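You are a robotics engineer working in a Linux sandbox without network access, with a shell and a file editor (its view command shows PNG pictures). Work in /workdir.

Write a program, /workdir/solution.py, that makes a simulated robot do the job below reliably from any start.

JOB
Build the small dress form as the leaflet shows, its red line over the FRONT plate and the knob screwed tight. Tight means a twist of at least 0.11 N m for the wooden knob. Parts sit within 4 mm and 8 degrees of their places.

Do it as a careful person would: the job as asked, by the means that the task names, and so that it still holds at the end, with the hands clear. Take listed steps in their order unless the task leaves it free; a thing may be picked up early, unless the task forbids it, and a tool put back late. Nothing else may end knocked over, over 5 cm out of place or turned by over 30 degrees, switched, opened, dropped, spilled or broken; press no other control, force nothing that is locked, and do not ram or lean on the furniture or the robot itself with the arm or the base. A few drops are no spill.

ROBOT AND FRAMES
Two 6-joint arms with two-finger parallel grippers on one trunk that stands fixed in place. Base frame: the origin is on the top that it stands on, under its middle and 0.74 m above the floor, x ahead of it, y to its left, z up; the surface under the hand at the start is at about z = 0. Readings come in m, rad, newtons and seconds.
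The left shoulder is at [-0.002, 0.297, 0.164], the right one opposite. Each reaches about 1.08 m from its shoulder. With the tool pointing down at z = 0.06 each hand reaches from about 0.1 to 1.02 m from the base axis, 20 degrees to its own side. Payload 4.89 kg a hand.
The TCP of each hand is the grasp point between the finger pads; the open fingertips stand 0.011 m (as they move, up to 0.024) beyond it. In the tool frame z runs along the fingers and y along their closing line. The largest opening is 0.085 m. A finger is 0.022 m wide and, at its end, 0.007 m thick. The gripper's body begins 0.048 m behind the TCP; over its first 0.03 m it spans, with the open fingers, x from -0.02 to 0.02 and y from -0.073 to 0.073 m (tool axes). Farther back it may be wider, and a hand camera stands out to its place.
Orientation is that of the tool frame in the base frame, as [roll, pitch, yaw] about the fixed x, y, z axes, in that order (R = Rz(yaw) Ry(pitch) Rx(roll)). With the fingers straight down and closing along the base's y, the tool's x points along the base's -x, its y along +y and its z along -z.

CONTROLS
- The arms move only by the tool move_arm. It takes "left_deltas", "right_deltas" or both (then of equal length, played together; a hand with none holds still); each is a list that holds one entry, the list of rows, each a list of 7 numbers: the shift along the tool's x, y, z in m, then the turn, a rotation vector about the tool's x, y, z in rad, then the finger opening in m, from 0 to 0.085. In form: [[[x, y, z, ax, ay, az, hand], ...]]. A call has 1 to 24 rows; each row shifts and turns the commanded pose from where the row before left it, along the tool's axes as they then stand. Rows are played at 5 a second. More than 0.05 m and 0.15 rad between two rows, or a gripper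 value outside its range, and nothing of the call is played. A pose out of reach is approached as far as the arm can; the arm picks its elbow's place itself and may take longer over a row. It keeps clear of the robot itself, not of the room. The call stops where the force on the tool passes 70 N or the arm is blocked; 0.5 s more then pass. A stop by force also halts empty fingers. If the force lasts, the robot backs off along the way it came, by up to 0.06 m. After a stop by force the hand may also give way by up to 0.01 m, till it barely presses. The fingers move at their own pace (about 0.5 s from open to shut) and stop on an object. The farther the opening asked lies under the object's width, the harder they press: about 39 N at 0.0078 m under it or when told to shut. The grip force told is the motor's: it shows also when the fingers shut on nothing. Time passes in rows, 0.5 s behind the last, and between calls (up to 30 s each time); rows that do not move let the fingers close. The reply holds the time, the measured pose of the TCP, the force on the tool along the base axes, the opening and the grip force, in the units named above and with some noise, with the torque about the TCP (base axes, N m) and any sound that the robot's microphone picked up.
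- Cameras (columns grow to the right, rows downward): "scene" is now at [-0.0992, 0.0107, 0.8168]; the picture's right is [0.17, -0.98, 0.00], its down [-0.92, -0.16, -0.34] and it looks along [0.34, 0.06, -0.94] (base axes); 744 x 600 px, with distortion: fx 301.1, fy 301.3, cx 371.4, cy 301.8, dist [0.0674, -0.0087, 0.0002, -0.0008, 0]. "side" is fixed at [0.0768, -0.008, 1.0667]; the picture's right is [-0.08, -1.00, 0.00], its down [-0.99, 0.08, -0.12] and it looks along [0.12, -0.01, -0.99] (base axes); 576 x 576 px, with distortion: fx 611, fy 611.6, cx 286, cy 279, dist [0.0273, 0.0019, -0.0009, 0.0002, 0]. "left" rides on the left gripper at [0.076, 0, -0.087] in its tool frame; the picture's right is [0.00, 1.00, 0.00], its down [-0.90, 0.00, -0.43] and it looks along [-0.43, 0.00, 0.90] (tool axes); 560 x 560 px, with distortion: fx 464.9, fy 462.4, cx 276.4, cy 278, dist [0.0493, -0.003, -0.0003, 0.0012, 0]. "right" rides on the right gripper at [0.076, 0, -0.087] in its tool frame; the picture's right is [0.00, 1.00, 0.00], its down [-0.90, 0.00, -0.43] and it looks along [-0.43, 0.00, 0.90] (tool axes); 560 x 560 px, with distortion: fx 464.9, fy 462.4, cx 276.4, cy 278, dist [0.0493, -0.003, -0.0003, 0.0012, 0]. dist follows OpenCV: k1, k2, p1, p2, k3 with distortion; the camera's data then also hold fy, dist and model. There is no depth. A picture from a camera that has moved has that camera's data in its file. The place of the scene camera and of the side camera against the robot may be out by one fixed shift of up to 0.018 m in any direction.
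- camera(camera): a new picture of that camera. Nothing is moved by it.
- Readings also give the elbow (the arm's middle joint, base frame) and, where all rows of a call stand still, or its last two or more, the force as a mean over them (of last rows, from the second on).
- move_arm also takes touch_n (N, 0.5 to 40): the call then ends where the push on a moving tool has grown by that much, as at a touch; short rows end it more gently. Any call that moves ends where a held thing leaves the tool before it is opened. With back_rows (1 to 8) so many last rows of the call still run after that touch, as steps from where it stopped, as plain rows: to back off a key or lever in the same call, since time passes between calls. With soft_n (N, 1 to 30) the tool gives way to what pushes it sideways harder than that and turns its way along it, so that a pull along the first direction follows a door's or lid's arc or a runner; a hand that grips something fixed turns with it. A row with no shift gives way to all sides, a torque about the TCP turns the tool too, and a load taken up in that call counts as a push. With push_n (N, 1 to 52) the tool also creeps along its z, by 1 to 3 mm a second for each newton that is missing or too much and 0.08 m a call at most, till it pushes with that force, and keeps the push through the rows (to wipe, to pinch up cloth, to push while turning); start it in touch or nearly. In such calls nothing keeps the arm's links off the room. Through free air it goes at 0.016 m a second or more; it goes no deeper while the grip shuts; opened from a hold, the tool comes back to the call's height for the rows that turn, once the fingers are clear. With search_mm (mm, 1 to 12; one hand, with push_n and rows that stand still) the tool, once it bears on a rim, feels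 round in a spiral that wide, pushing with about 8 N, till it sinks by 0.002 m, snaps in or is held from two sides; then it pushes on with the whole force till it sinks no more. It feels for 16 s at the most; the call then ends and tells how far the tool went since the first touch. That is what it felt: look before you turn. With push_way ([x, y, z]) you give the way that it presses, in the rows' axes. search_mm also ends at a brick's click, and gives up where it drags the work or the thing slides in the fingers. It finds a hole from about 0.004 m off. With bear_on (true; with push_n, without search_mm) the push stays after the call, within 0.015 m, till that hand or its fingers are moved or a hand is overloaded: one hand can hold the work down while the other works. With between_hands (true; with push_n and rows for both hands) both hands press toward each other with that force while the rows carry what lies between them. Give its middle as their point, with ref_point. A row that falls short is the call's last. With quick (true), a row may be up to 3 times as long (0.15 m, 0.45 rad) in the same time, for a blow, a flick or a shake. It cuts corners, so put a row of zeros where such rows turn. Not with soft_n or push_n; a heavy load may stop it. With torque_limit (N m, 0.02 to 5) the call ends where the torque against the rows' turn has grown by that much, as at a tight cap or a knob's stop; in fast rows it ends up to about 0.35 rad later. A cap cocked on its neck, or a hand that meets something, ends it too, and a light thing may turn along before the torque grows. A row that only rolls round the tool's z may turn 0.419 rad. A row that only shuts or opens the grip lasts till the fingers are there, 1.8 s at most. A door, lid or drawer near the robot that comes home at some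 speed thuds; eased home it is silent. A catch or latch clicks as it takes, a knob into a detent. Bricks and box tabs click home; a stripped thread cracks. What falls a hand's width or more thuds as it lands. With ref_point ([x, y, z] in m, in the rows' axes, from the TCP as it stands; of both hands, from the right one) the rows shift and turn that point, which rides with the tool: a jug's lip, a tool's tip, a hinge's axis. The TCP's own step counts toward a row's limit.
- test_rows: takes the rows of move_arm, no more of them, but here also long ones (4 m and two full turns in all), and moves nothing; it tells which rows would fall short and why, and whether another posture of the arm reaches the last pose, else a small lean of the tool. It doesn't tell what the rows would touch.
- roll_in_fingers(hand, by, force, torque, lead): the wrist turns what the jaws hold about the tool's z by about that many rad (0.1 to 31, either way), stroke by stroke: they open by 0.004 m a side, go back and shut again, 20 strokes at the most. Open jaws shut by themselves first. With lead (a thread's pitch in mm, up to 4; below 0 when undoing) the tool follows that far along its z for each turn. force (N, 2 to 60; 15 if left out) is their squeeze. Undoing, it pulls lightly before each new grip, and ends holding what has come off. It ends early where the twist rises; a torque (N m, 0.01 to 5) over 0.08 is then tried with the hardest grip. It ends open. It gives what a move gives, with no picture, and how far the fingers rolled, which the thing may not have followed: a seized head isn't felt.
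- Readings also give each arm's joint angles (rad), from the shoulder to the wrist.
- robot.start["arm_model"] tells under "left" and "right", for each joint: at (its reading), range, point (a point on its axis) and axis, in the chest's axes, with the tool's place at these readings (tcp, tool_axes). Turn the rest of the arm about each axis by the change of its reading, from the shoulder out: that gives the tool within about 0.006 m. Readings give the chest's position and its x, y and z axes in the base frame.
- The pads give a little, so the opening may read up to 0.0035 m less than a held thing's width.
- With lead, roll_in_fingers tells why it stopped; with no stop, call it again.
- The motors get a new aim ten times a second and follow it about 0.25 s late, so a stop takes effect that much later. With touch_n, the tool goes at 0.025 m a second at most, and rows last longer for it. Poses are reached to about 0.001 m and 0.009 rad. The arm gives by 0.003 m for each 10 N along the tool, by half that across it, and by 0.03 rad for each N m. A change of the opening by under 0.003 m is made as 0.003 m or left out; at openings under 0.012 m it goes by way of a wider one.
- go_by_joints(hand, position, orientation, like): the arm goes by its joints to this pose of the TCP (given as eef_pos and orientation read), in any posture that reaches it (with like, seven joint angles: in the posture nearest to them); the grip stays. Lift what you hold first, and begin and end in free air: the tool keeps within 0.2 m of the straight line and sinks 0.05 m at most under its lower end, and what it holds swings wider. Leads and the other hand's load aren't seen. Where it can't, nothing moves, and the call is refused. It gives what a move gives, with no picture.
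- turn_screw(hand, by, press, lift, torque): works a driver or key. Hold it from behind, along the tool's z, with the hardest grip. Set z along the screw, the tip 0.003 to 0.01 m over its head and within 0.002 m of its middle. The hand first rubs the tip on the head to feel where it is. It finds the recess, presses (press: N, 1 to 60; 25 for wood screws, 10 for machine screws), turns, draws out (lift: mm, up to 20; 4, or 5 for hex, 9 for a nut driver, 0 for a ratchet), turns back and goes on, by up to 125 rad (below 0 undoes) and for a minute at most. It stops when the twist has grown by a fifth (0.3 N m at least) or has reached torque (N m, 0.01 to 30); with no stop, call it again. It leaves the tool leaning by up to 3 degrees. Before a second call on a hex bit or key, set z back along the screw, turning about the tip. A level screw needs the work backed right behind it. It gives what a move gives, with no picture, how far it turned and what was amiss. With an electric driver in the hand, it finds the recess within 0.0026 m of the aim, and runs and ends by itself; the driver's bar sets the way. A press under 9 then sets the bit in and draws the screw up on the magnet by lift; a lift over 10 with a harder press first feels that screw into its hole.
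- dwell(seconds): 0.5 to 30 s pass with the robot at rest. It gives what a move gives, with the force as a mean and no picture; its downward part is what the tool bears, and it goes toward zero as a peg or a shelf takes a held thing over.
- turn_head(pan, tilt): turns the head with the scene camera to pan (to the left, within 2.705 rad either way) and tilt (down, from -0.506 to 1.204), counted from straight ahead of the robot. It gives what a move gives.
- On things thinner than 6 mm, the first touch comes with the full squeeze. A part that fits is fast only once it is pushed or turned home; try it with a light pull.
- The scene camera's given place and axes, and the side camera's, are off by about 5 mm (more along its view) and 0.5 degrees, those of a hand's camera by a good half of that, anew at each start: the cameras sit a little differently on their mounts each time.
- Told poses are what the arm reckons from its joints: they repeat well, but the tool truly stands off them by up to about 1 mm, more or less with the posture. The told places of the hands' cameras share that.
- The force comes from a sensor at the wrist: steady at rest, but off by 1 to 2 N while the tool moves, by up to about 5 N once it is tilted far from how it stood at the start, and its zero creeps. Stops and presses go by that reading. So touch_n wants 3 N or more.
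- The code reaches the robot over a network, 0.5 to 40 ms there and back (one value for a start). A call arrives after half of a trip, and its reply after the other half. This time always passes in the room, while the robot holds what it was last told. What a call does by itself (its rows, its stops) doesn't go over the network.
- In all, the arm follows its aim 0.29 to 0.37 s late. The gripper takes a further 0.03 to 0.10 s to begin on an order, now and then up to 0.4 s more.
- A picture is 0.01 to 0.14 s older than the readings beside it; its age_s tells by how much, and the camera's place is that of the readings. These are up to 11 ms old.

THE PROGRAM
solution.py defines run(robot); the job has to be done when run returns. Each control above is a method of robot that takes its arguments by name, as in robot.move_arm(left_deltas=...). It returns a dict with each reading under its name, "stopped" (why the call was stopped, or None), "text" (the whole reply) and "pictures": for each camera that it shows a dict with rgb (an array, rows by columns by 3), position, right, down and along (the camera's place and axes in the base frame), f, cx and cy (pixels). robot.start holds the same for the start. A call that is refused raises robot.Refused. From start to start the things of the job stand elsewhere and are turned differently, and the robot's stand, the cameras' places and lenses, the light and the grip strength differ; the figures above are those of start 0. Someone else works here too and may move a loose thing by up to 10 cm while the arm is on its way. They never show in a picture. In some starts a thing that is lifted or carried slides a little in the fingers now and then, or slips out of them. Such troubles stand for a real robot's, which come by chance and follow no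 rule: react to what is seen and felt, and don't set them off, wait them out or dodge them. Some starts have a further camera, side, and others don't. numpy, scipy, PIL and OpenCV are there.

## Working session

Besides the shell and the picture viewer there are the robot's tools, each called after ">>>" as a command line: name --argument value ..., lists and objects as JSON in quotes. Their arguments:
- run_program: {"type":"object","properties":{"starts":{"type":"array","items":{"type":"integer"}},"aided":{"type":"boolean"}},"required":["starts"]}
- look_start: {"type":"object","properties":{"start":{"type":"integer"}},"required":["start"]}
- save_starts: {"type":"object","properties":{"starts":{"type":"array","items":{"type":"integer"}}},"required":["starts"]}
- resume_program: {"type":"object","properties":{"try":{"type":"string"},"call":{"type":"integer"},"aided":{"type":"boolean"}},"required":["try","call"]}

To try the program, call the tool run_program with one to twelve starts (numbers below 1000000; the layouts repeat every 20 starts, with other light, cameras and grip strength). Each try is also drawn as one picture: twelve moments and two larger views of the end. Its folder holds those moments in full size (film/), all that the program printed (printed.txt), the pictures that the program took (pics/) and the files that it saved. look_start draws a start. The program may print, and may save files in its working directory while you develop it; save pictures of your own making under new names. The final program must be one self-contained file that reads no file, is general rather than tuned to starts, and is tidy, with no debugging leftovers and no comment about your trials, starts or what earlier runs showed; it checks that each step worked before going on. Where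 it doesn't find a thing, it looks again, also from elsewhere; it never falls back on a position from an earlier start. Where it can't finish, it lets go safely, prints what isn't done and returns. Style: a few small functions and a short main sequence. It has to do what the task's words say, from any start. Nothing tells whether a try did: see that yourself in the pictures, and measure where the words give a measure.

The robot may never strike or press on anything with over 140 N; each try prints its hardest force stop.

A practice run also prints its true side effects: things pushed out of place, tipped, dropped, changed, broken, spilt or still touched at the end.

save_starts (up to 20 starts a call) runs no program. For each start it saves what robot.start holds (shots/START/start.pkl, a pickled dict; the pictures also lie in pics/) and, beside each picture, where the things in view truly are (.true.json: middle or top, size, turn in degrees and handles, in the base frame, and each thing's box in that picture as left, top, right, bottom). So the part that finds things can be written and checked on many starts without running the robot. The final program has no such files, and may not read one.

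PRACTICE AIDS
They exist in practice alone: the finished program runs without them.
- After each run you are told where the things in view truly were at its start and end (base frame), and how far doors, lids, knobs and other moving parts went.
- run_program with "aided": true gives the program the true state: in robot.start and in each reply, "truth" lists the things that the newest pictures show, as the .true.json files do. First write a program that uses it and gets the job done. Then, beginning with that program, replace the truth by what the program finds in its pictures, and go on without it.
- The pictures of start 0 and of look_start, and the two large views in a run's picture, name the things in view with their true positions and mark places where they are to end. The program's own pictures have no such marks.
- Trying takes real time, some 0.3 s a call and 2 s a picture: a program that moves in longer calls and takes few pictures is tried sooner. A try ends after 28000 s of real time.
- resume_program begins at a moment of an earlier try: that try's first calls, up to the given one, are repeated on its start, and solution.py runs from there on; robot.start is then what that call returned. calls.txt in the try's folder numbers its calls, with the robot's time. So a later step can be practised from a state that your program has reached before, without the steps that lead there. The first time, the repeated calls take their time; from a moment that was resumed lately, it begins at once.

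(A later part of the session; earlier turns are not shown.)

```bash
cd /workdir/dev; cat src/g_find.py; cat src/b_shapes.py
```

```text
# ---------------------------------------------------------------------------------------------- finding the things

SEEN, LIKELY, SURE = 0.55, 0.625, 0.7       # supports: from the least of a real thing to more than chance gives
UPRIGHT = np.array([4 * MM, 4 * MM, 0, 0, 0, 0.04])
ON_TABLE = np.array([4 * MM, 4 * MM, 0.5 * MM, 0.004, 0.004, 0.04])
LOOSE = np.array([4 * MM, 4 * MM, 4 * MM, 0.15, 0.15, 0.15])
SPINNING = np.array([0.5 * MM, 0.5 * MM, 0.5 * MM, 0.005, 0.005, 0.25])
IN_HAND = np.array([2.5 * MM, 1 * MM, 2.5 * MM, 0.01, 0.06, 0.015])
WOBBLE = np.array([1.5 * MM, 1.5 * MM, 0.6 * MM, 0.015, 0.015, 0.025])
SEATED = np.array([3 * MM, 3 * MM, 3 * MM, 0.02, 0.02, 0.04])
OVERVIEW = [np.array([0.25, y, 0]) for y in (-0.25, 0, 0.25)]
REGIONS = [np.array([x, y, 0]) for x in (0.15, 0.4) for y in (0, 0.28, -0.28)]
SPOTS = [np.array([x, y, 0]) for x in (0.08, 0.26, 0.44, 0.6) for y in np.arange(-0.45, 0.82, 0.18)]


def relocate(rig, views, name, slack, least=SEEN):
    """Corrects the known pose of a part from the views; tells whether it is there."""
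    pose, score = locate(views, name, rig.poses[name], slack, shift(*middle(name, rig.poses[name])))
    log("relocate", name, to_twist(inv(rig.poses[name]) @ pose) * 1000, score, has_its_colour(views, name, pose))
    if score < least or not has_its_colour(views, name, pose):
        return False
    rig.poses[name] = pose
    return True


def best_of(views, name, poses, slack, is_possible=lambda pose: True):
    """The one of these rough poses that accounts for the most edges, corrected, and its score."""
    found = []
    for pose in poses:
        pose = fit(views, name, pose, slack, shift(*middle(name, pose)), reaches=(14, 9, 6, 4, 2.5, 2))[0]
        score = is_possible(pose) * (support(views, name, pose) + 0.15 * red_line(views, name, pose))
        found.append((max(score - 0.4, 0) * sum(len(outline(view, name, pose)[0]) for view in views), pose, score))
    return max(found, key=lambda item: item[0], default=(0, None, 0))[1:]


def could_lie(rig, name, pose, leeway=0.0):
    """Whether a part in this pose would be neither in the air nor inside of something."""
    points = placed(pose, surface(name))
    gaps = gap_to_solids(points[:, None], np.zeros(1), rig.solids(without=[name]) + MAST + ROOM)
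    is_borne = points[:, 2].min() < 0.03 or seat_under(rig, name, pose, 0.012) is not None
    return is_borne and gaps.min() < 0.006 + leeway and (gaps < -0.002 - leeway).mean() < 0.12


def look_alikes(name, pose):
    """The poses for which this one could be mistaken: the part turned over, or the round knob turned any way."""
    if name == "knob":
        turns = [turn("z", k * PI / 4) @ turn("x", PI / 2) for k in range(8)] + [np.eye(4), turn("x", PI)]
    else:
        turns = [pose @ turn("z", spin) @ turn("x", flip) for spin in (0, PI) for flip in (0, PI)]
    return [shift(*middle(name, pose) - middle(name, other)) @ other for other in turns]


def inspect(rig, name, guess):
    """Looks closely at a part that is known only roughly; gives its pose and the score."""
    rig.poses[name] = guess
    views = rig.look_at(middle(name, guess), 0.18, 3, (28, 14, 42, -25), through=[name])
    del rig.poses[name]
    fits = [locate(views, name, pose, LOOSE, shift(*middle(name, pose)))[0] for pose in look_alikes(name, guess)]
    fits = [locate(views, name, pose, SPINNING, pose)[0] for pose in fits]
    pose, score = best_of(views, name, fits, LOOSE, lambda pose: could_lie(rig, name, pose))
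    log("inspect", name, to_twist(pose) * 1000, score, has_its_colour(views, name, pose))
    return pose, score * has_its_colour(views, name, pose)


def guesses(rig, name):
    """Rough poses of a lost part: where it came from, on top of its base, or on the table, the nearest first."""
    seat, last = seat_under(rig, name, rig.lost[name], 0.03), middle(name, rig.lost[name]) * [1, 1, 0]
    if 0 < norm(rig.lost[name] - rig.former[name]) and norm((rig.lost[name] - rig.former[name])[:2, 3]) < 0.02:
        yield rig.former[name]
    if seat is not None:
        yield base_of(rig, name) @ seat @ shift(z=max(PARTS[kind(name)].depth - 11, 7) * MM)
    rests = [lying(name, tilt, roll) for tilt in range(0, 360, 30) for roll in (0, 90)]
    for spot in [last] + sorted(SPOTS, key=lambda other: norm(other - last)):
        try:
            views = rig.look_at(spot + 0.03 * UP, 0.3, 2, (14, 0, -15, 28), through=rig.poses)
        except Mishap:
            continue
        poses = [pose for pose in search(views, name, spot + 0.004 * UP, 0.11, rests, 60)
                 if could_lie(rig, name, pose, 0.004) and has_its_colour(views, name, pose)]
        pose, score = best_of(views, name, poses[:16], LOOSE, lambda pose: could_lie(rig, name, pose, 0.002))
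        log("hunt", name, spot, len(poses), score, pose if pose is None else to_twist(pose) * 1000)
        if score > SEEN - 0.1:
            yield pose


def hunt(rig, name):
    """Searches for a lost part till it is found beyond doubt, or else takes the best find."""
    best = None, 0
    for least in (LIKELY, SEEN):
        for guess in guesses(rig, name):
            best = max(best, inspect(rig, name, guess), key=lambda found: found[1])
            if best[1] > SURE:
                break
        if best[1] > least:
            rig.poses[name] = best[0]
            del rig.lost[name]
            return
        rig.whim = 1
    raise Defeat(f"the {name} is nowhere to be seen")


def is_there(rig, name):
    """Looks at a part where it is thought to be, and if need be again from other sides."""
    if not any(name in rig.loads[board] for board in PEGS):
        rig.poses[name], score = inspect(rig, name, rig.poses[name])
        return score > LIKELY
    point = middle(name, rig.poses[name])
    return (relocate(rig, rig.look_at(point, 0.18, through=[name]), name, ON_TABLE)
            or relocate(rig, rig.look_at(point, 0.2, 2, (28, 14, 42), through=[name]), name, ON_TABLE))


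def seek(rig, views, carrier, spots, least):
    """Finds the leaflet, a board or the foot near one of the spots; tells whether it is there."""
    views, shape, found = [view.only("fingers") for view in views], rig.laden(carrier), []
    for spot in spots:
        found.append(best_of(views, shape, search(views, shape, spot, 0.15, [np.eye(4)], 4), 3 * UPRIGHT))
        if found[-1][1] > 0.78:
            break
    pose, score = max(found, key=lambda item: item[1])
    log("seek", carrier, to_twist(pose) * 1000, np.array([item[1] for item in found]))
    if score > least:
        rig.place(carrier, pose)
    return score > least


def calibrate(rig, hand):
    """Finds how the hand's camera sits on its mount, from views of the foot from several sides."""
    foot = rig.poses["foot"]
    views = rig.look_at(placed(foot, 0.03 * UP), 0.16, 4, (28, 0, 14, -15, 40), [hand], ["foot"])
    rig.poses["foot"], rig.corrections[hand] = fit(views, "foot", foot, UPRIGHT, foot, reaches=(20, 14, 10, 7, 5, 3, 2),
                                                   camera_slack=[3 * MM] * 3 + [0.006] * 3)
    log("calibrate", hand, len(views), to_twist(rig.corrections[hand]) * 1000, to_twist(rig.poses["foot"]) * 1000)


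def look_over(rig, carrier):
    """Looks more closely at a board or the foot, and searches for the parts that are missing on it."""
    shape, pose = rig.laden(carrier), rig.poses[carrier]
    views = rig.look_at(middle(carrier, pose), 0.3, 2, (14, 0, 28, -15), through=rig.poses)
    fits = [locate([view.only("fingers") for view in views], shape, pose @ turn("z", k * PI / 2), UPRIGHT, pose)
            for k in range(4 if carrier == "foot" else 1)]
    log("look over", carrier, np.array([f[1] for f in fits]), to_twist(inv(pose) @ fits[0][0]) * 1000)
    rig.place(carrier, max(fits, key=lambda item: item[1])[0])
    for name in PEGS.get(carrier, ()):
        if name in rig.loads[carrier] and not (relocate(rig, views, name, ON_TABLE / 3, 0.65) or is_there(rig, name)):
            rig.lost[name] = rig.remove(name)
            hunt(rig, name)


def survey(rig):
    """Finds everything on the table, first from high up and then from nearer."""
    views, missing = [], list(rig.loads)
    for slants, least in (((0, 14, -15), SEEN + 0.1), ((28, 14), SEEN)):
        views += [view for spot in OVERVIEW for view in rig.look_at(spot, 0.52, 1, slants, through=rig.poses)]
        missing = [carrier for carrier in missing if not seek(rig, views, carrier, REGIONS, least)]
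        if not missing:
            break
    else:
        raise Defeat(f"the {missing[0]} is nowhere to be seen")
    rig.unseen = []
    for hand in sorted(HANDS, key=lambda hand: hand != rig.hand):
        calibrate(rig, hand)
    for carrier in ("foot", *PEGS):
        look_over(rig, carrier)


def follow(rig, carrier):
    """Looks from high up whether a board or the foot has been moved, and if so finds it again."""
    pose = rig.poses[carrier]
    views = rig.look_at(pose[:3, 3], 0.45, 2, through=rig.poses)
    nearby, score = locate([view.only("fingers") for view in views], rig.laden(carrier), pose, UPRIGHT, pose)
    log("follow", carrier, to_twist(inv(pose) @ nearby) * 1000, score)
    if seek(rig, views, carrier, [pose[:3, 3]], max(score + 0.1, SEEN)):
        look_over(rig, carrier)
    elif score > SEEN and norm(to_twist(inv(pose) @ nearby) * [1, 1, 1, 0.1, 0.1, 0.1]) > 0.003:
        rig.place(carrier, nearby)
        look_over(rig, carrier)


def find(rig, name):
    """Makes sure where a part is, even if it has fallen or been moved."""
    for board in PEGS:
        if name in rig.loads[board]:
            if not rig.whim and is_there(rig, name):
                return
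            follow(rig, board)
    if name in rig.poses and not is_there(rig, name):
        rig.lost[name] = rig.remove(name)
    if name in rig.lost:
        hunt(rig, name)


def clear_the_view(rig):
    """Raises each hand over everything on the table, draws it out from under the shelf and parks it."""
    rig.unseen = UNSEEN
    for rig.hand in sorted(HANDS, key=lambda hand: rig.now[f"{hand}_eef_pos"][0]):
        for x in (0.58, 0.33):
            rig.slide(shift(min(x - rig.tool[0, 3], 0), 0, max(0.295 - rig.tool[2, 3], 0)) @ rig.tool, 0.02)
        rig.park()


def nominal(rig, name):
    """Where the foot or a built-in part is if the pole stands straight."""
    return rig.poses["foot"] @ rig.done.get(name, np.eye(4))


def locate_base(rig, views, name):
    """Corrects the pose of what a part goes onto, and of all that is built with it, unless it is out of sight."""
    if sum(len(outline(view, name, rig.poses[name])[0]) for view in views) < 30:
        log("base out of sight")
        return
    slack = ON_TABLE / 2 if name == "foot" else WOBBLE
    pose, score = locate(views, name, nominal(rig, name), slack, rig.poses["foot"] @ shift(z=0.025))
    log("base", name, to_twist(inv(nominal(rig, name)) @ pose) * 1000, score)
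    if score < SEEN - 0.1:
        raise Mishap(f"the {name} is not where it was")
    change = pose @ inv(rig.poses[name])
    for other in {name, *rig.done}:
        rig.poses[other] = change @ rig.poses[other]


def locate_in_hand(rig, view, name):
    pose, score = locate([view], name, rig.tool @ rig.held[name], IN_HAND, rig.tool @ shift(z=0.012))
    if score < SEEN + 0.15:
        pose, score = locate([view], name, pose, 3 * IN_HAND, rig.tool @ shift(z=0.012))
    if kind(name) == "arm":
        pose, score = locate([view], name, pose, SPINNING / 2, pose)
    if name == "pole" and (slid := brass_beyond(view, pose)) > 0.003:
        pose, score = locate([view], name, pose @ shift(z=-slid), IN_HAND / 2, rig.tool @ shift(z=0.012))
    log("in hand", name, to_twist(inv(rig.tool @ rig.held[name]) @ pose) * 1000, score)
    if score > SEEN - 0.1:
        rig.held[name] = inv(rig.tool) @ pose
        view.screens[name] = placed(pose, shape_of(name).faces)


def is_seated(rig, name, pose):
    """Looks from several sides whether the part sits in this pose, and notes where it is, or that it is lost."""
    last = rig.lost.pop(name, pose)
    rig.poses[name] = pose
    for count, least in ((2, SURE), (4, LIKELY)):
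        views = rig.look_at(middle(name, pose), 0.18, count, (42, 28, 55), through=[name, "pole"])
        if relocate(rig, views, name, SEATED, least):
            break
    else:
        rig.lost[name] = last
        rig.remove(name)
        return False
    miss, backward = to_twist(inv(pose) @ rig.poses[name]), rig.poses[name] @ turn("z", PI)
    log("seated", name, miss * 1000, red_line(views, name, rig.poses[name]), red_line(views, name, backward))
    if red_line(views, name, backward) > red_line(views, name, rig.poses[name]) + 0.6:
        rig.poses[name] = backward
        return False
    return norm(miss[:2]) < 0.01 and abs(miss[2]) < 0.003 and norm(miss[3:5]) < 0.1
# ---------------------------------------------------------------------------------------- shapes, measures in mm

@dataclass(eq=False)
class Shape:
    edges: np.ndarray       # both ends and the normals of the two faces that meet there
    sharp: np.ndarray       # edges that show even where they are no outline
    faces: np.ndarray       # triangles

    def __add__(self, other):
        return Shape(*map(np.concatenate, zip(vars(self).values(), vars(other).values())))

    def moved(self, pose):
        edges = np.concatenate([placed(pose, self.edges[:, :2]), self.edges[:, 2:] @ pose[:3, :3].T], 1)
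        return Shape(edges, self.sharp, placed(pose, self.faces))


def ring(a, z, b=None, y=0.0, power=2.0, count=32):
    angle = (np.arange(count) + 0.5) * 2 * PI / count
    c, s = np.cos(angle), np.sin(angle)
    size = (abs(c) ** power + abs(s) ** power) ** (-1 / power)
    return np.c_[a * size * c, y + (b or a) * size * s, z + 0 * angle] * MM


def oblong(a, z, b=None, x=0.0, y=0.0):
    return (np.array([[1, 1, 0], [-1, 1, 0], [-1, -1, 0], [1, -1, 0]]) * [a, b or a, 0] + [x, y, z]) * MM


def loft(*rings):
    """The closed body through rings that are listed from the bottom outward and up."""
    a = np.array([0 * rings[0] + rings[0].mean(0), *rings, 0 * rings[0] + rings[-1].mean(0)])
    b = np.roll(a, -1, 1)
    n = unit(np.cross(b[1:] - a[:-1], a[1:] - b[:-1]))
    edges = np.r_[np.stack([a[1:-1], b[1:-1], n[:-1], n[1:]], 2),
                  np.stack([a[1:-2], a[2:-1], n[1:-1], np.roll(n[1:-1], 1, 1)], 2)].reshape(-1, 4, 3)
    faces = np.r_[np.stack([a[1:-1], b[1:-1], b[2:]], 2), np.stack([a[:-2], b[1:-1], a[1:-1]], 2)]
    return Shape(edges, (edges[:, 2] * edges[:, 3]).sum(1) < 0.72, faces.reshape(-1, 3, 3))


def turned(*profile, count=32):
    return loft(*[ring(radius, z, count=count) for radius, z in profile])


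def padded(*profile, chest=()):
    rings = [ring(a, z, b, y, 2.4 if a > 15 else 2) for a, b, y, z in profile]
    for points, swell in zip(rings, chest):
        points[:, 1] -= swell * MM * (points[:, 1] < 0) * np.exp(-((abs(points[:, 0]) / MM - 15) / 9) ** 2)
    return loft(*rings)


def block(a, b, bottom, top, x=0.0, y=0.0):
    return loft(oblong(a, bottom, b, x, y), oblong(a, top, b, x, y))


def mark(outline, normal=UP):
    """A closed line on a flat face."""
    edges = np.stack([outline, np.roll(outline, -1, 0), 0 * outline + normal, 0 * outline + normal], 1)
    return Shape(edges, np.ones(len(edges), bool), np.zeros((0, 3, 3)))


def bore(bottom, top):
    return mark(oblong(5.3, top)) + mark(oblong(5.3, bottom), -UP)


def bracket(x, y, top):
    return block(4.3, 8.8, top - 14, top, x, y) + mark(oblong(1.8, top, 6.3, x, y))


def box(a, b, bottom, top, x=0.0, y=0.0, lean=0.0):
    """A solid to keep clear of: its pose and half sizes. With b = 0 it is a cylinder."""
    middle = shift(x * MM, y * MM, (bottom + top) / 2 * MM)
    return middle @ turn("x", lean), np.array([a, b, (top - bottom) / 2]) * MM


SHAPES = {
    "leaflet": loft(oblong(210, 0, 96.5), oblong(210, 265, 1, y=37.5)),
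    "stand board": block(105, 100, 0, 8) + block(11.9, 11.9, 8, 33.6, -68.2, 62),
    "body board": block(105, 100, 0, 8) + block(5.8, 38.9, 8, 134, 56.4, 53.2)
    + bracket(66.7, 28.3, 134) + bracket(66.7, 78.3, 134),
    "foot": turned((60, 0), (60, 7.1), (56.7, 10.6), (20, 13.2), count=48) + block(9.8, 9.8, 13.2, 37)
    + mark(oblong(5.15, 37)) + mark(oblong(16.3, 13.2, 5.4, y=-47.6)),
    "pole": loft(oblong(4, 0), oblong(5, 2), oblong(5, 233), oblong(4, 235)) + turned((4, 235), (4, 244.3), (3, 246)),
    "dish": turned((20, 0), (28.1, 3), (29.1, 14.1), (27.1, 14.1), (26.1, 6.1), (20, 5.1)) + bore(0, 5.1),
    "column": turned((13.9, 0), (14, 4.1), (10.7, 7), (13.6, 13.1), (14, 22.3), (13.4, 30.4), (9.6, 35.2), (14, 38.3),
                     (14, 42)) + bore(0, 42),
    "hip": padded((42.3, 25.8, 0.9, 0), (43.2, 27, 1.3, 12), (42.6, 26.8, 1.6, 24), (38.8, 24.8, 1.1, 38),
                  (33.2, 21.9, 0, 50)) + bore(0, 50),
    "waist": padded((33.2, 21.9, 0, 0), (29.8, 20, 0, 8), (28.4, 19.6, 0, 14), (29.5, 20.1, 0, 20), (32.1, 21.4, 0, 28))
    + bore(0, 28),
    "bust": padded((32.2, 21.4, 0, 0), (34.9, 22.5, 0, 12), (36.5, 24, 0, 20), (37.5, 23, 0, 28), (38.4, 21, 0, 40),
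                   (39.7, 16, 0.4, 50), (32.9, 14, 1, 57), (12.9, 13, 0, 64), (12.5, 12.5, 0, 76),
                   chest=(0, 3.5, 8.5, 7.5, 2))
    + bore(0, 76) + bracket(-42.7, 0, 48) + bracket(42.7, 0, 48),
    "neck plate": turned((14.4, 0), (15.05, 8.2), (13.1, 10)) + bore(0, 10),
    "knob": turned((10.9, 0), (10.9, 2.7), (10.3, 4.9), (13.2, 9.3), (13.6, 16), (13.4, 20), (11.5, 23.7), (5.8, 26.9),
                   (1, 28)),
    "arm": turned((5.1, -121), (6.9, -112), (8.4, -80), (9.45, -50), (10.6, -17), (9.6, -6.1), (6.05, 0), count=24)
    + block(4.6, 5.9, -8.3, -5.3, -12.6) + block(1.5, 5.9, -25, -8.3, -15.7),
}
SOLIDS = {
    "leaflet": [box(210, 4, -17, 283, y=-28, lean=-0.468), box(210, 4, -4, 270, y=65, lean=0.219),
                box(210, 55, 0, 120, y=25)],
    "stand board": [box(105, 100, 0, 8), box(12, 12, 8, 34, -68, 62), box(6, 6, 8, 30, 35, 45)]
    + [box(5, 5, 8, 22, x, y) for x, y in ((-68, -50), (0, -55), (66, -55))],
    "body board": [box(105, 100, 0, 8), box(6, 39, 8, 134, 56.4, 53.2)]
    + [box(5, 5, 8, 24, x, y) for x, y in ((-52, -52), (52, -52), (-48, 48))],
    "foot": [box(60, 0, 0, 13), box(10, 10, 13, 37)],
    "pole": [box(5, 5, 0, 246)],
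    "dish": [box(29, 0, 0, 14)],
    "column": [box(14, 0, 0, 42)],
    "hip": [box(42, 27, 0, 38, y=1), box(34, 22, 38, 50)],
    "waist": [box(32, 22, 0, 28)],
    "bust": [box(36, 27, 0, 48, y=-3), box(47, 9, 34, 48), box(34, 14, 48, 60), box(13, 0, 60, 76)],
    "neck plate": [box(15, 0, 0, 10)],
    "knob": [box(13.6, 0, 0, 28)],
    "arm": [box(10.6, 0, -122, 0)],
}
ROOM = [box(3000, 3000, -999, 0), box(3000, 500, 0, 3000, y=-1100), box(500, 3000, 0, 3000, x=1190),
        box(210, 620, 615, 1000, x=625), box(65, 20, 510, 620, 625, 355), box(65, 20, 510, 620, 625, -355)]
MAST = [box(47, 0, 0, 100), box(103, 22, 98, 126, x=-28), box(100, 140, 790, 1010, x=-160),
        (shift(-0.083, 0, 0.46) @ turn("y", -0.22), np.array([0.018, 0.018, 0.36]))]
UNSEEN = [box(250, 600, 0, 268, x=450), box(150, 170, 0, 268, x=50)]
HANGING = shift(-15.7 * MM, 0, -15 * MM) @ turn("y", 0.062) @ shift(15.7 * MM, 0, 15 * MM)
PEGS = {"stand board": {"pole": (-68, 62, 8), "dish": (34.7, 45.1, 14), "column": (-68, -50, 8),
                        "neck plate": (0, -55, 8), "knob": (66, -55, 8)},
        "body board": {"hip": (-52, -52.5, 8), "waist": (52, -52, 8), "bust": (-48, 48.2, 8),
                       "first arm": (82.4, 78.3, 142.6), "second arm": (82.4, 28.3, 142.6)}}


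def kind(name):
    return "arm" if name.endswith("arm") else name


def settled(name, pose):
    """How a part that is put in this pose comes to rest: an arm swings in on its hook."""
    return pose @ HANGING if kind(name) == "arm" else pose


def on_pegs(board):
    return {name: settled(name, shift(*np.multiply(place, MM))) for name, place in PEGS[board].items()}


def shape_of(name):
    """A thing goes by its name; a group of things by its shape."""
    return name if isinstance(name, Shape) else SHAPES[kind(name)]


@cache
def surface(name):
    return np.concatenate([np.linspace(a, b, int(norm(b - a) / 0.002) + 2)[:-1] for a, b in shape_of(name).edges[:, :2]])


def middle(name, pose):
    heights = surface(name)[:, 2]
    return placed(pose, UP * (heights.min() + heights.max()) / 2)


def resting(name, pose):
    """The part turned as in this pose, on the table with its middle over the origin."""
    return shift(*-middle(name, pose)[:2], -placed(pose, surface(name))[:, 2].min()) @ pose


def lying(name, tilt, roll):
    return resting(name, turn("x", np.radians(tilt)) @ turn("z", np.radians(roll)))


def on_its_side(name):
    """The ways in which a part lies still on its side."""
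    rests = [lying(name, 90, roll) for roll in range(0, 360, 15)]
    heights = np.array([middle(name, rest)[2] for rest in rests])
    return [rest for rest, height in zip(rests, heights) if height < heights.min() + 0.003]
```

```bash
cd /workdir; tail -22 runs/030_start202/calls.txt | cut -c1-400; ls runs/030_start202 | head -20; ls runs/030_start202/film
```

```text
239 562.0 s move_arm
240 563.7 s move_arm
241 563.7 s camera
242 566.3 s move_arm
243 571.6 s move_arm
244 577.1 s move_arm
245 578.2 s move_arm
246 580.3 s move_arm
247 581.6 s move_arm
248 584.5 s move_arm
249 590.3 s move_arm
250 594.0 s move_arm
251 595.4 s move_arm
252 595.4 s camera
253 598.3 s move_arm
254 598.3 s camera
255 603.0 s move_arm
256 603.0 s camera
257 614.5 s move_arm
258 619.3 s move_arm
259 621.1 s move_arm
260 651.1 s camera
calls.txt
film
film.png
log.txt
pics
printed.txt
solution.py
v001.pkl
v002.pkl
v003.pkl
v004.pkl
v005.pkl
v006.pkl
v007.pkl
v008.pkl
v009.pkl
v010.pkl
v011.pkl
v012.pkl
v013.pkl
00_0s.png
01_25s.png
02_78s.png
03_97s.png
04_130s.png
05_175s.png
06_223s.png
07_276s.png
08_356s.png
09_420s.png
10_528s.png
11_651s.png
```

```bash
cd /workdir; grep -v "^snap\|^travel" runs/030_start224/log.txt | cut -c1-200 | head -150
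```

```text
seek leaflet [  398.2    37.9     0.      0.      0.  -1477.6] [0.362 0.371 0.309 0.851]
seek stand board [  115.8   227.6     0.     -0.     -0.  -1578.7] [0.345 0.851]
seek body board [  127.6  -231.9     0.      0.      0.  -1539.8] [0.3   0.536 0.895]
seek foot [  139.6   -23.9    -0.     -0.     -0.  -1782.8] [0.882]
calibrate left 4 [ 1.7  3.6  1.8  3.7  3.9 -5.8] [  142.2   -25.8    -0.     -0.     -0.  -1756. ]
calibrate right 4 [-1.3 -0.1 -0.   4.1  5.6  1.7] [  141.4   -27.1    -0.     -0.     -0.  -1757.4]
look over foot [0.897 0.822 0.818 0.811] [ 0.2 -0.1  0.   0.   0.  -8.4]
look over stand board [0.945] [ 3.6  1.8  0.   0.   0.  12.1]
relocate pole [-0.071 -0.054  0.    -0.265 -0.154 -0.782] 0.926 True
relocate dish [ 0.345 -0.152 -0.058 -0.051 -0.078  0.168] 0.923 True
relocate column [ 0.012  0.149 -0.03  -0.118 -0.1   -0.383] 0.924 True
relocate neck plate [ 0.003  0.054 -0.105  0.005 -0.044  0.288] 0.894 True
relocate knob [-0.068  0.114 -0.037  0.031  0.025  0.069] 0.865 True
look over body board [0.908] [2.4 3.3 0.  0.  0.  9.6]
relocate hip [ 0.2  0.3  0.1  0.1 -0.1 -6.6] 0.837 True
relocate waist [ 0.4  0.3  0.1  0.   0.  12.6] 0.879 True
relocate bust [  0.2   0.5   0.   -0.1   0.1 -12.9] 0.879 True
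relocate first arm [ 0.323 -0.303  0.001  0.033 -0.313  2.586] 0.790 True
relocate second arm [ 0.417 -0.274  0.115  0.09  -0.392  2.84 ] 0.805 True
===== pole 140.600
relocate pole [ 0.064  0.768 -0.254 -0.019 -0.477 -0.266] 0.936 True
plan pole 4 11
take pole right [   0.     9.1  126.7 1872.5 1872.5 -590.4] 0.010
relocate pole [ 0.261  0.642 -0.    -0.013  0.599 -0.134] 0.958 True
gap 0.010 30.9 [0.  2.5 1.3]
lifted pole 0.010 1.500
lifted pole 0.010 1.900
in hand pole [  0.1  -1.3  -0.2 -11.7   4.2   1.6] 0.964
peep [135 169 196 112  52  16  89 170 205 164 216  96   0   0  15 192 212] [1 1 1 1 1 1 1 1 1 1 1 1 0 0 1 1 1]
in hand pole [ 0.554  1.002  0.811  1.562 -0.152 -0.048] 0.942
base foot [-0.284  0.045 -0.027 -0.015  0.365  2.859] 0.938
in hand pole [-0.2 -0.3  0.  -5.9  0.6  0.5] 0.949
base foot [-0.15  -0.096  0.077  0.002  0.761  2.705] 0.963
try (0, 0) 0.000 False 6.741 [2.4 0.9 0.7]
stopped: stopped in row 11 (right hand): the force on the tool changed by as much as was asked; the commanded pose now lies on the row's line, as far along as the tool got
seat 0.092 [1.7 1.2 2.1]
relocate pole [-0.3  0.1 -0.4  3.4 -2.3  5.7] 0.917 True
seated pole [-0.3  0.1 -0.4  3.4 -2.3  5.7] 0 0
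===== dish 202.200
relocate dish [ 0.298 -0.243 -0.559 -0.14   0.068  0.903] 0.908 True
plan dish 4 7
take dish right [   -1.3    -6.3    21.3 -1642.   2000.8   549.4] 0.058
relocate dish [-0.168 -0.213 -0.161 -0.202 -0.605  0.714] 0.844 True
gap 0.058 30.6 [-0.9 -0.7  0.9]
lifted dish 0.058 0.900
lifted dish 0.058 0.900
in hand dish [-0.7  1.2  0.1  2.7  8.6 -3.5] 0.859
peep [132 172 151 116  92  88 107 144 171 201 165 105   0   0  96 160 197] [1 1 1 1 1 1 1 1 1 1 1 1 1 1 1 1 1]
in hand dish [-1.619  1.525 -0.087  1.399  1.817 -0.131] 0.881
base pole [-0.77   0.241  0.017 -2.56  -0.915  3.654] 0.904
in hand dish [-0.068  0.266  0.035  1.244 -0.865  0.192] 0.871
base pole [-0.7 -0.3 -0.5 -1.2 -1.   8.7] 0.904
try (0, 0) 0.000 False 203.259 [0.4 2.1 0.6]
stopped: stopped in row 7 (right hand): the force on the tool changed by as much as was asked; the commanded pose now lies on the row's line, as far along as the tool got
seat 0.540 [0.9 2.  1.9]
relocate dish [ 0.5  0.8 -0.1  4.5  1.9  6.7] 0.964 True
seated dish [ 0.5  0.8 -0.1  4.5  1.9  6.7] 0 0
===== column 275.900
relocate column [-1.7  0.9  0.1 -0.  -0.1 -7.3] 0.808 True
plan column 4 7
take column left [   9.     1.8   39.9 2907.6  286.4 -972.9] 0.028
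relocate column [ 0.23  -0.217  0.094  0.022  0.136  0.165] 0.876 True
gap 0.027 30.7 [ 1.6 -0.8  0.5]
lifted column 0.027 -0.100
lifted column 0.027 -0.200
in hand column [ 0.2 -0.2  0.1 -4.6  4.1 -1.9] 0.763
peep [105 147 137 103  76  30  81 107 109 178 157 105   0   0   0 108 161] [1 0 1 1 1 1 1 1 0 0 0 1 1 1 1 1 0]
MISHAP it slipped out of the fingers
hunt column [0.128 0.086 0.   ] 60 0.603 [   68.1   157.1    47.4 -1487.2  2762.7   141. ]
inspect column [   67.    149.8    44.4 -1026.   2833.    359.1] 0.000 True
hunt column [0.08 0.09 0.  ] 60 0.660 [   65.5   158.1    37.2 -2927.7 -1036.9  -171.1]
inspect column [  63.3  159.1   23.  2946.1  965.9   70.1] 0.000 True
hunt column [0.26 0.09 0.  ] 55 0.565 [  153.2    -3.2    32.6 -2198.9   -53.3    77.9]
inspect column [  150.5    -0.     30.9 -2432.2  -102.3   108.5] 0.000 True
hunt column [ 0.08 -0.09  0.  ] 8 0.435 [  149.7  -189.     20.8    79.  -1727.1    16.8]
hunt column [0.08 0.27 0.  ] 60 0.000 [  63.7  159.    24.4 2507.4 1702.4  -52.3]
hunt column [ 0.26 -0.09  0.  ] 60 0.676 [ 324.3 -122.5   22.3 2286.1   57.3 2033.6]
inspect column [  325.8  -123.6    23.  -2166.8  -195.  -2199.9] 0.653 True
hunt column [0.26 0.27 0.  ] 60 0.514 [ 179.4  296.5    2.8  133.   -64.2 1637.8]
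inspect column [ 184.7  288.9   -7.  -173.9    4.3 1587.8] 0.000 True
hunt column [0.44 0.09 0.  ] 0 0 None
hunt column [ 0.44 -0.09  0.  ] 34 0.612 [ 325.4 -112.5   19.8   13.5 1217.7  -87.6]
inspect column [  362.1  -118.     32.3  2491.6   -50.9 -1698.7] 0.774 True
plan column 4 0
plan column 0 0
plan column 0 0
plan column 0 0
plan column 0 0
plan column 0 0
plan column 0 0
plan column 0 0
plan column 4 0
plan column 0 0
plan column 0 0
plan column 0 0
plan column 0 0
plan column 0 0
plan column 0 0
plan column 0 0
MISHAP the fingers can neither grip nor push it
inspect column [  362.2  -118.3    34.6  2677.5    95.8 -1383.5] 0.854 True
plan column 4 0
plan column 0 0
plan column 0 0
plan column 0 0
plan column 0 0
plan column 0 0
plan column 0 0
plan column 0 0
plan column 4 0
plan column 0 0
plan column 0 0
plan column 0 0
plan column 0 0
plan column 0 0
plan column 0 0
plan column 0 0
MISHAP the fingers can neither grip nor push it
inspect column [ 325.1 -123.3    7.1 -111.8  975.   -31. ] 0.876 True
plan column 4 0
plan column 0 0
plan column 0 0
plan column 0 0
plan column 0 0
plan column 0 0
plan column 0 0
plan column 0 0
plan column 4 0
plan column 0 0
plan column 0 0
plan column 0 0
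plan column 0 0
plan column 0 0
plan column 0 0
plan column 0 0
MISHAP the fingers can neither grip nor push it
inspect column [ 321.6 -123.3   10.  1711.4  220.  2562. ] 0.850 True
plan column 4 0
plan column 0 0
plan column 0 0
plan column 0 0
plan column 0 0
plan column 0 0
plan column 0 0
plan column 0 0
plan column 4 0
plan column 0 0
plan column 0 0
plan column 0 0
plan column 0 0
```

View /workdir/runs/030_start202/film.png

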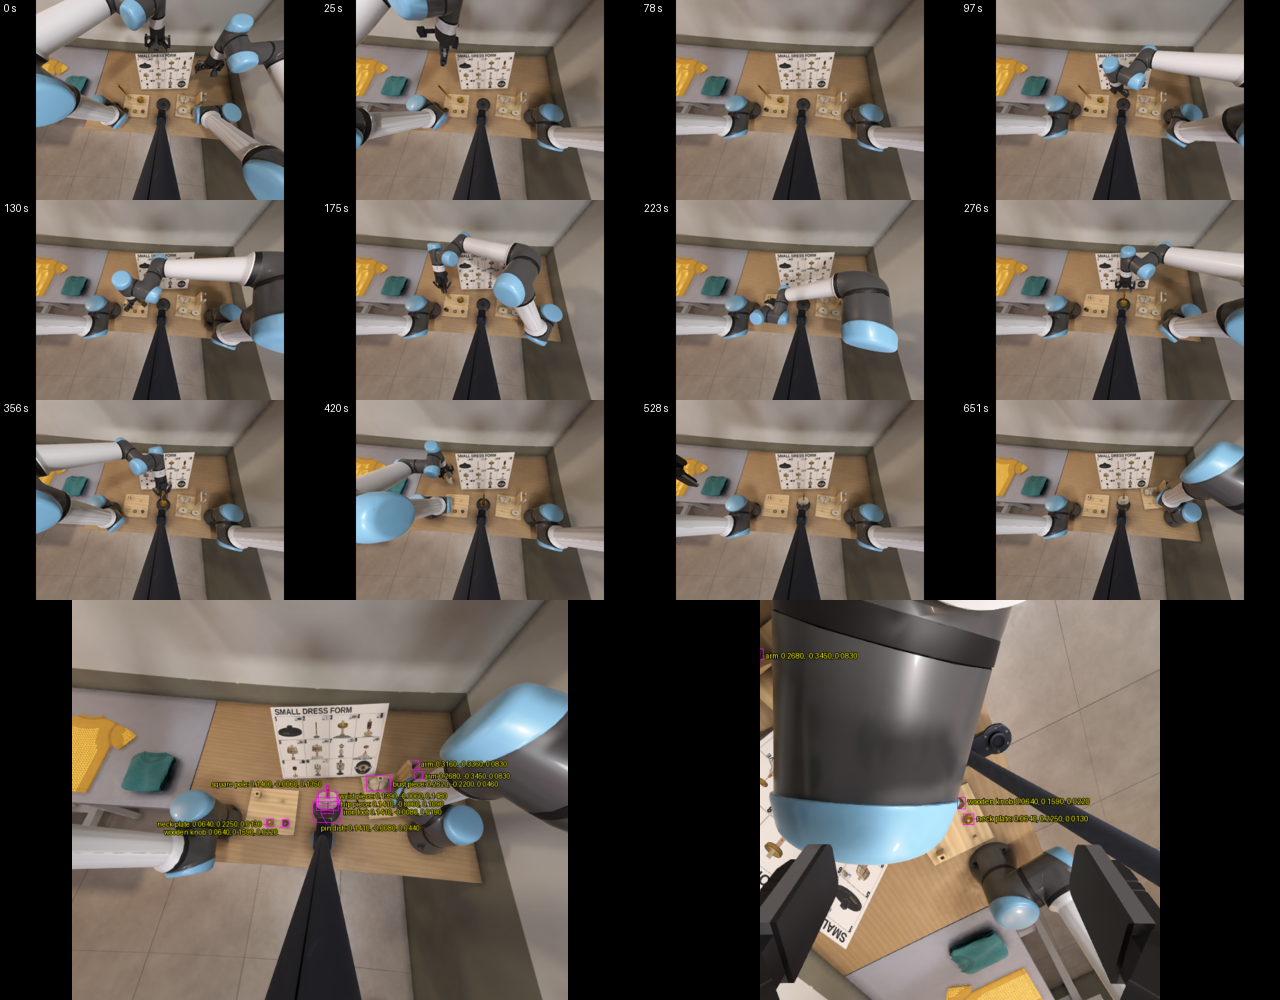

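View /workdir/runs/030_start224/film.png

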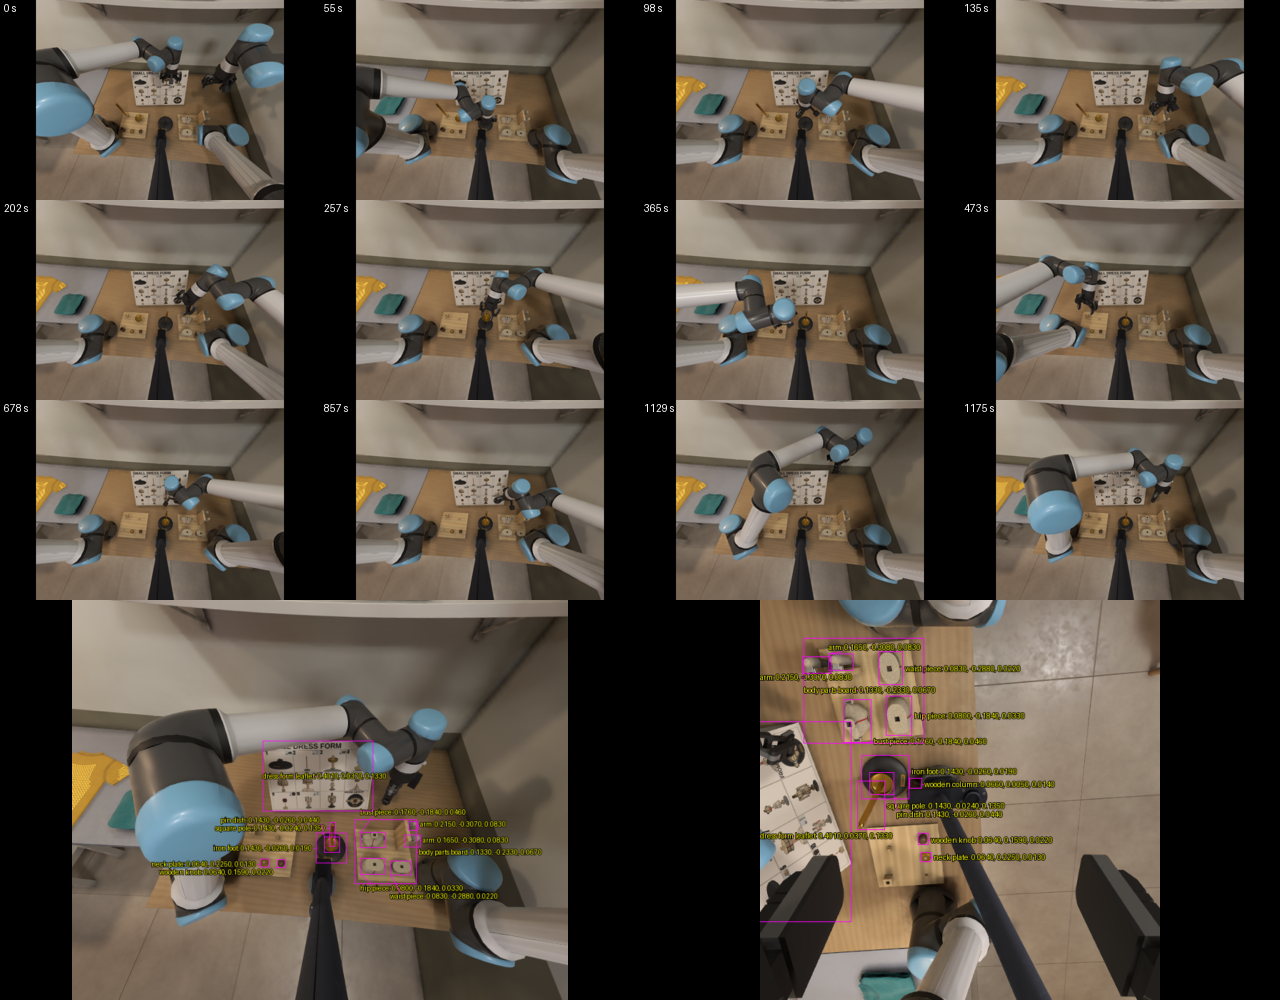

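```bash
cd /workdir/dev; cat aid.py guard.py mk.sh t35.py res.py cont.py; tail -30 ../runs/030_start202/printed.txt | cut -c1-300
```

```text
# ---- dev hooks
import pickle,time
np.set_printoptions(precision=3,suppress=True,linewidth=220)
LOG=open('log.txt','a') if __name__!='m' else None
def log(*a):
    f=lambda x: ('%.3f'%x if isinstance(x,(float,np.floating)) else np.array2string(x,precision=1 if abs(x).max()>4 else 3) if isinstance(x,np.ndarray) and x.ndim and x.size else x)
    print(*map(f,a),flush=True,file=LOG)
NAMES={'iron foot':'foot','square pole':'pole','pin dish':'dish','wooden column':'column','hip piece':'hip','waist piece':'waist','bust piece':'bust','neck plate':'neck plate','wooden knob':'knob','dress form leaflet':'leaflet','body parts board':'body board','stand parts board':'stand board','arm':'first arm'}
def true_poses(things):
    out={}
    for t in things['things'] if isinstance(things,dict) else things:
        if t['name'] not in NAMES: continue
        n=NAMES[t['name']]; n='second arm' if n in out else n
        T=shift(*t['centre'])@turn('z',np.radians(t['yaw']))
        if kind(n)=='arm': T=T@turn('y',np.radians(t['tilt']))@shift(.0033,0,.061)
        else: T=T@turn('x',-np.radians(t['tilt']))@shift(0,{'hip':-.0023,'bust':.0034}.get(n,0),-t['size'][2]/2)
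        out[n]=T
    return out
_snap=Rig.snap; COUNT=[0]
def snap(self):
    cam=self.robot.camera; box={}
    class Spy:
        def camera(s,**k): box['r']=cam(**k); return box['r']
    robot,self.robot=self.robot,Spy(); v=_snap(self); self.robot=robot; COUNT[0]+=1
    pic={k:x for k,x in v.picture.items() if k!='rgb'}; pic['png']=cv2.imencode('.png',v.picture['rgb'])[1]
    pickle.dump(dict(picture=pic,pose=v.pose,tool=self.tool,gap=self.reading('finger_gap'),hand=self.hand,poses=dict(self.poses),held=dict(self.held),done=list(self.done),lost=dict(self.lost),truth=box['r'].get('truth'),corr=dict(self.corrections),time=self.now['time']),open('v%03d.pkl'%COUNT[0],'wb'))
    log('snap',COUNT[0],self.now['time']); return v
Rig.snap=snap
_play=Rig.play
def play(self,poses,**o):
    r=_play(self,poses,**o)
    if r: log('stopped:',r)
    for k in self.now:
        if 'sound' in k or 'heard' in k: log('SOUND',k,self.now[k])
    return r
Rig.play=play
_run=run; _log=log; N={'MISHAP':0,'hunt':0,'DROP':0}
class Abort(BaseException): pass
def log(*a):
    _log(*a)
    if a[0] in N:
        N[a[0]]+=1
        if N['MISHAP']>9+2*N['DROP'] or N['hunt']>16+5*N['DROP']: N['MISHAP']=N['hunt']=-999; raise Abort()
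def run(robot):
    import traceback
    try: _run(robot); log('END',N); print('END',N)
    except BaseException as e:
        log(traceback.format_exc()); r=robot.camera(camera='scene'); print('CRASH',repr(e))
#!/bin/bash
cd /workdir/dev; cat src/?_*.py > m.py; cat aid.py >> m.py; cat m.py "$@" > ../solution.py
from rv import *
import m,types
m.log=lambda *a:print(*a)
def mkrig(run,n):
    d=load(run,n)
    now={f'{h}_joint angles':np.insert(PARKED[h],2,0) for h in HANDS}
    rig=Rig(types.SimpleNamespace(start=now)); rig.hand=d['hand']; rig.poses=dict(d['poses'])
    for n in d['done']:
        seat=seat_under(rig,n,rig.poses[n],0.02)
        rig.done[n]=shift(*seat[:3,3]) if n=='pole' else rig.done[PARTS[kind(n)].base]@settled(n,seat)
    return rig,d
if __name__=='__main__':
    rig,d=mkrig('26.140',144); name='second arm'; pose=rig.poses[name]; print(pose)
    tools,widths,costs=grips('arm'); h=is_handy(name,pose); print(len(tools),h.sum())
    for hand in HANDS:
        for i in np.nonzero(h)[0]:
            T=pose@tools[i]; st=[T@shift(z=-BACK),T,shift(z=LIFT)@T]; q=joints_for(hand,st)
            ot=np.r_[hand_beads(min(widths[i]+PLAY,WIDEST),.008),hand_beads(widths[i],.008)]
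            if np.isnan(q).any(): continue
            g=clearance(hand,q,ot,rig.solids([name])); g0=clearance(hand,q,ot,[])
            c,r=arm_beads(hand,q,ot); per={k:gap_to_solids(c,r,[(P@pl,s) for pl,s in SOLIDS[kind(k)]]).min() for k,P in rig.poses.items() if k!=name}
            k=min(per,key=per.get)
            if g.min()>-.005: print(hand,i,T[:3,2],(tools[i][2,3]*1000).round(),g*1000,g0*1000,k,round(per[k]*1000,1))
# res.py RUN N : prints a snippet that restores the rig as at view N
import sys,glob,pickle,numpy as np
r,_,s=sys.argv[1].partition('.')
d=pickle.load(open(glob.glob(f'../runs/{int(r):03d}_start{s or "*"}')[0]+'/v%03d.pkl'%int(sys.argv[2]),'rb'))
L=lambda D:'{'+','.join('%r:np.array(%r)'%(k,np.round(v,7).tolist()) for k,v in D.items())+'}'
P=d['poses']
done=d['done'] if isinstance(d['done'],dict) else None
print(f'''
def restore(robot):
    rig=Rig(robot); rig.hand={d['hand']!r}; rig.poses={L(P)}; rig.held={L(d['held'])}; rig.corrections={L(d['corr'])}
    rig.lost={L(d.get('lost',{}))}
    rig.openings[rig.hand]=max({min(float(d['gap']),.085)}-0.012*bool(rig.held),0)
    if rig.openings[rig.hand]>0.083: rig.openings[rig.hand]=0.085
    for n in {list(d['done'])!r}:
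        seat=seat_under(rig,n,rig.poses[n],0.02)
        rig.done[n]=shift(*seat[:3,3]) if n=='pole' else rig.done[PARTS[kind(n)].base]@settled(n,seat)
    for b in PEGS:
        for n in list(rig.loads[b]):
            if n not in rig.poses or norm((rig.poses[b]@rig.loads[b][n]-rig.poses[n])[:3,3])>0.006: del rig.loads[b][n]
    rig.is_tight='knob' in rig.done
    COUNT[0]={int(sys.argv[2])}
    return rig
''')
def run(robot):
    rig=restore(robot)
    for n in [*rig.held,*rig.lost]: rig.former[n]=shift(9,9,9)
    try:
        for name in [n for n in STEPS if n not in rig.done]+['first arm']:
            log("=====", name, rig.now["time"]); build_in(rig,name)
    except (Defeat, Mishap, robot.Refused) as mishap: print('Stopped at',mishap)
    finish(rig)
CRASH Abort()
```

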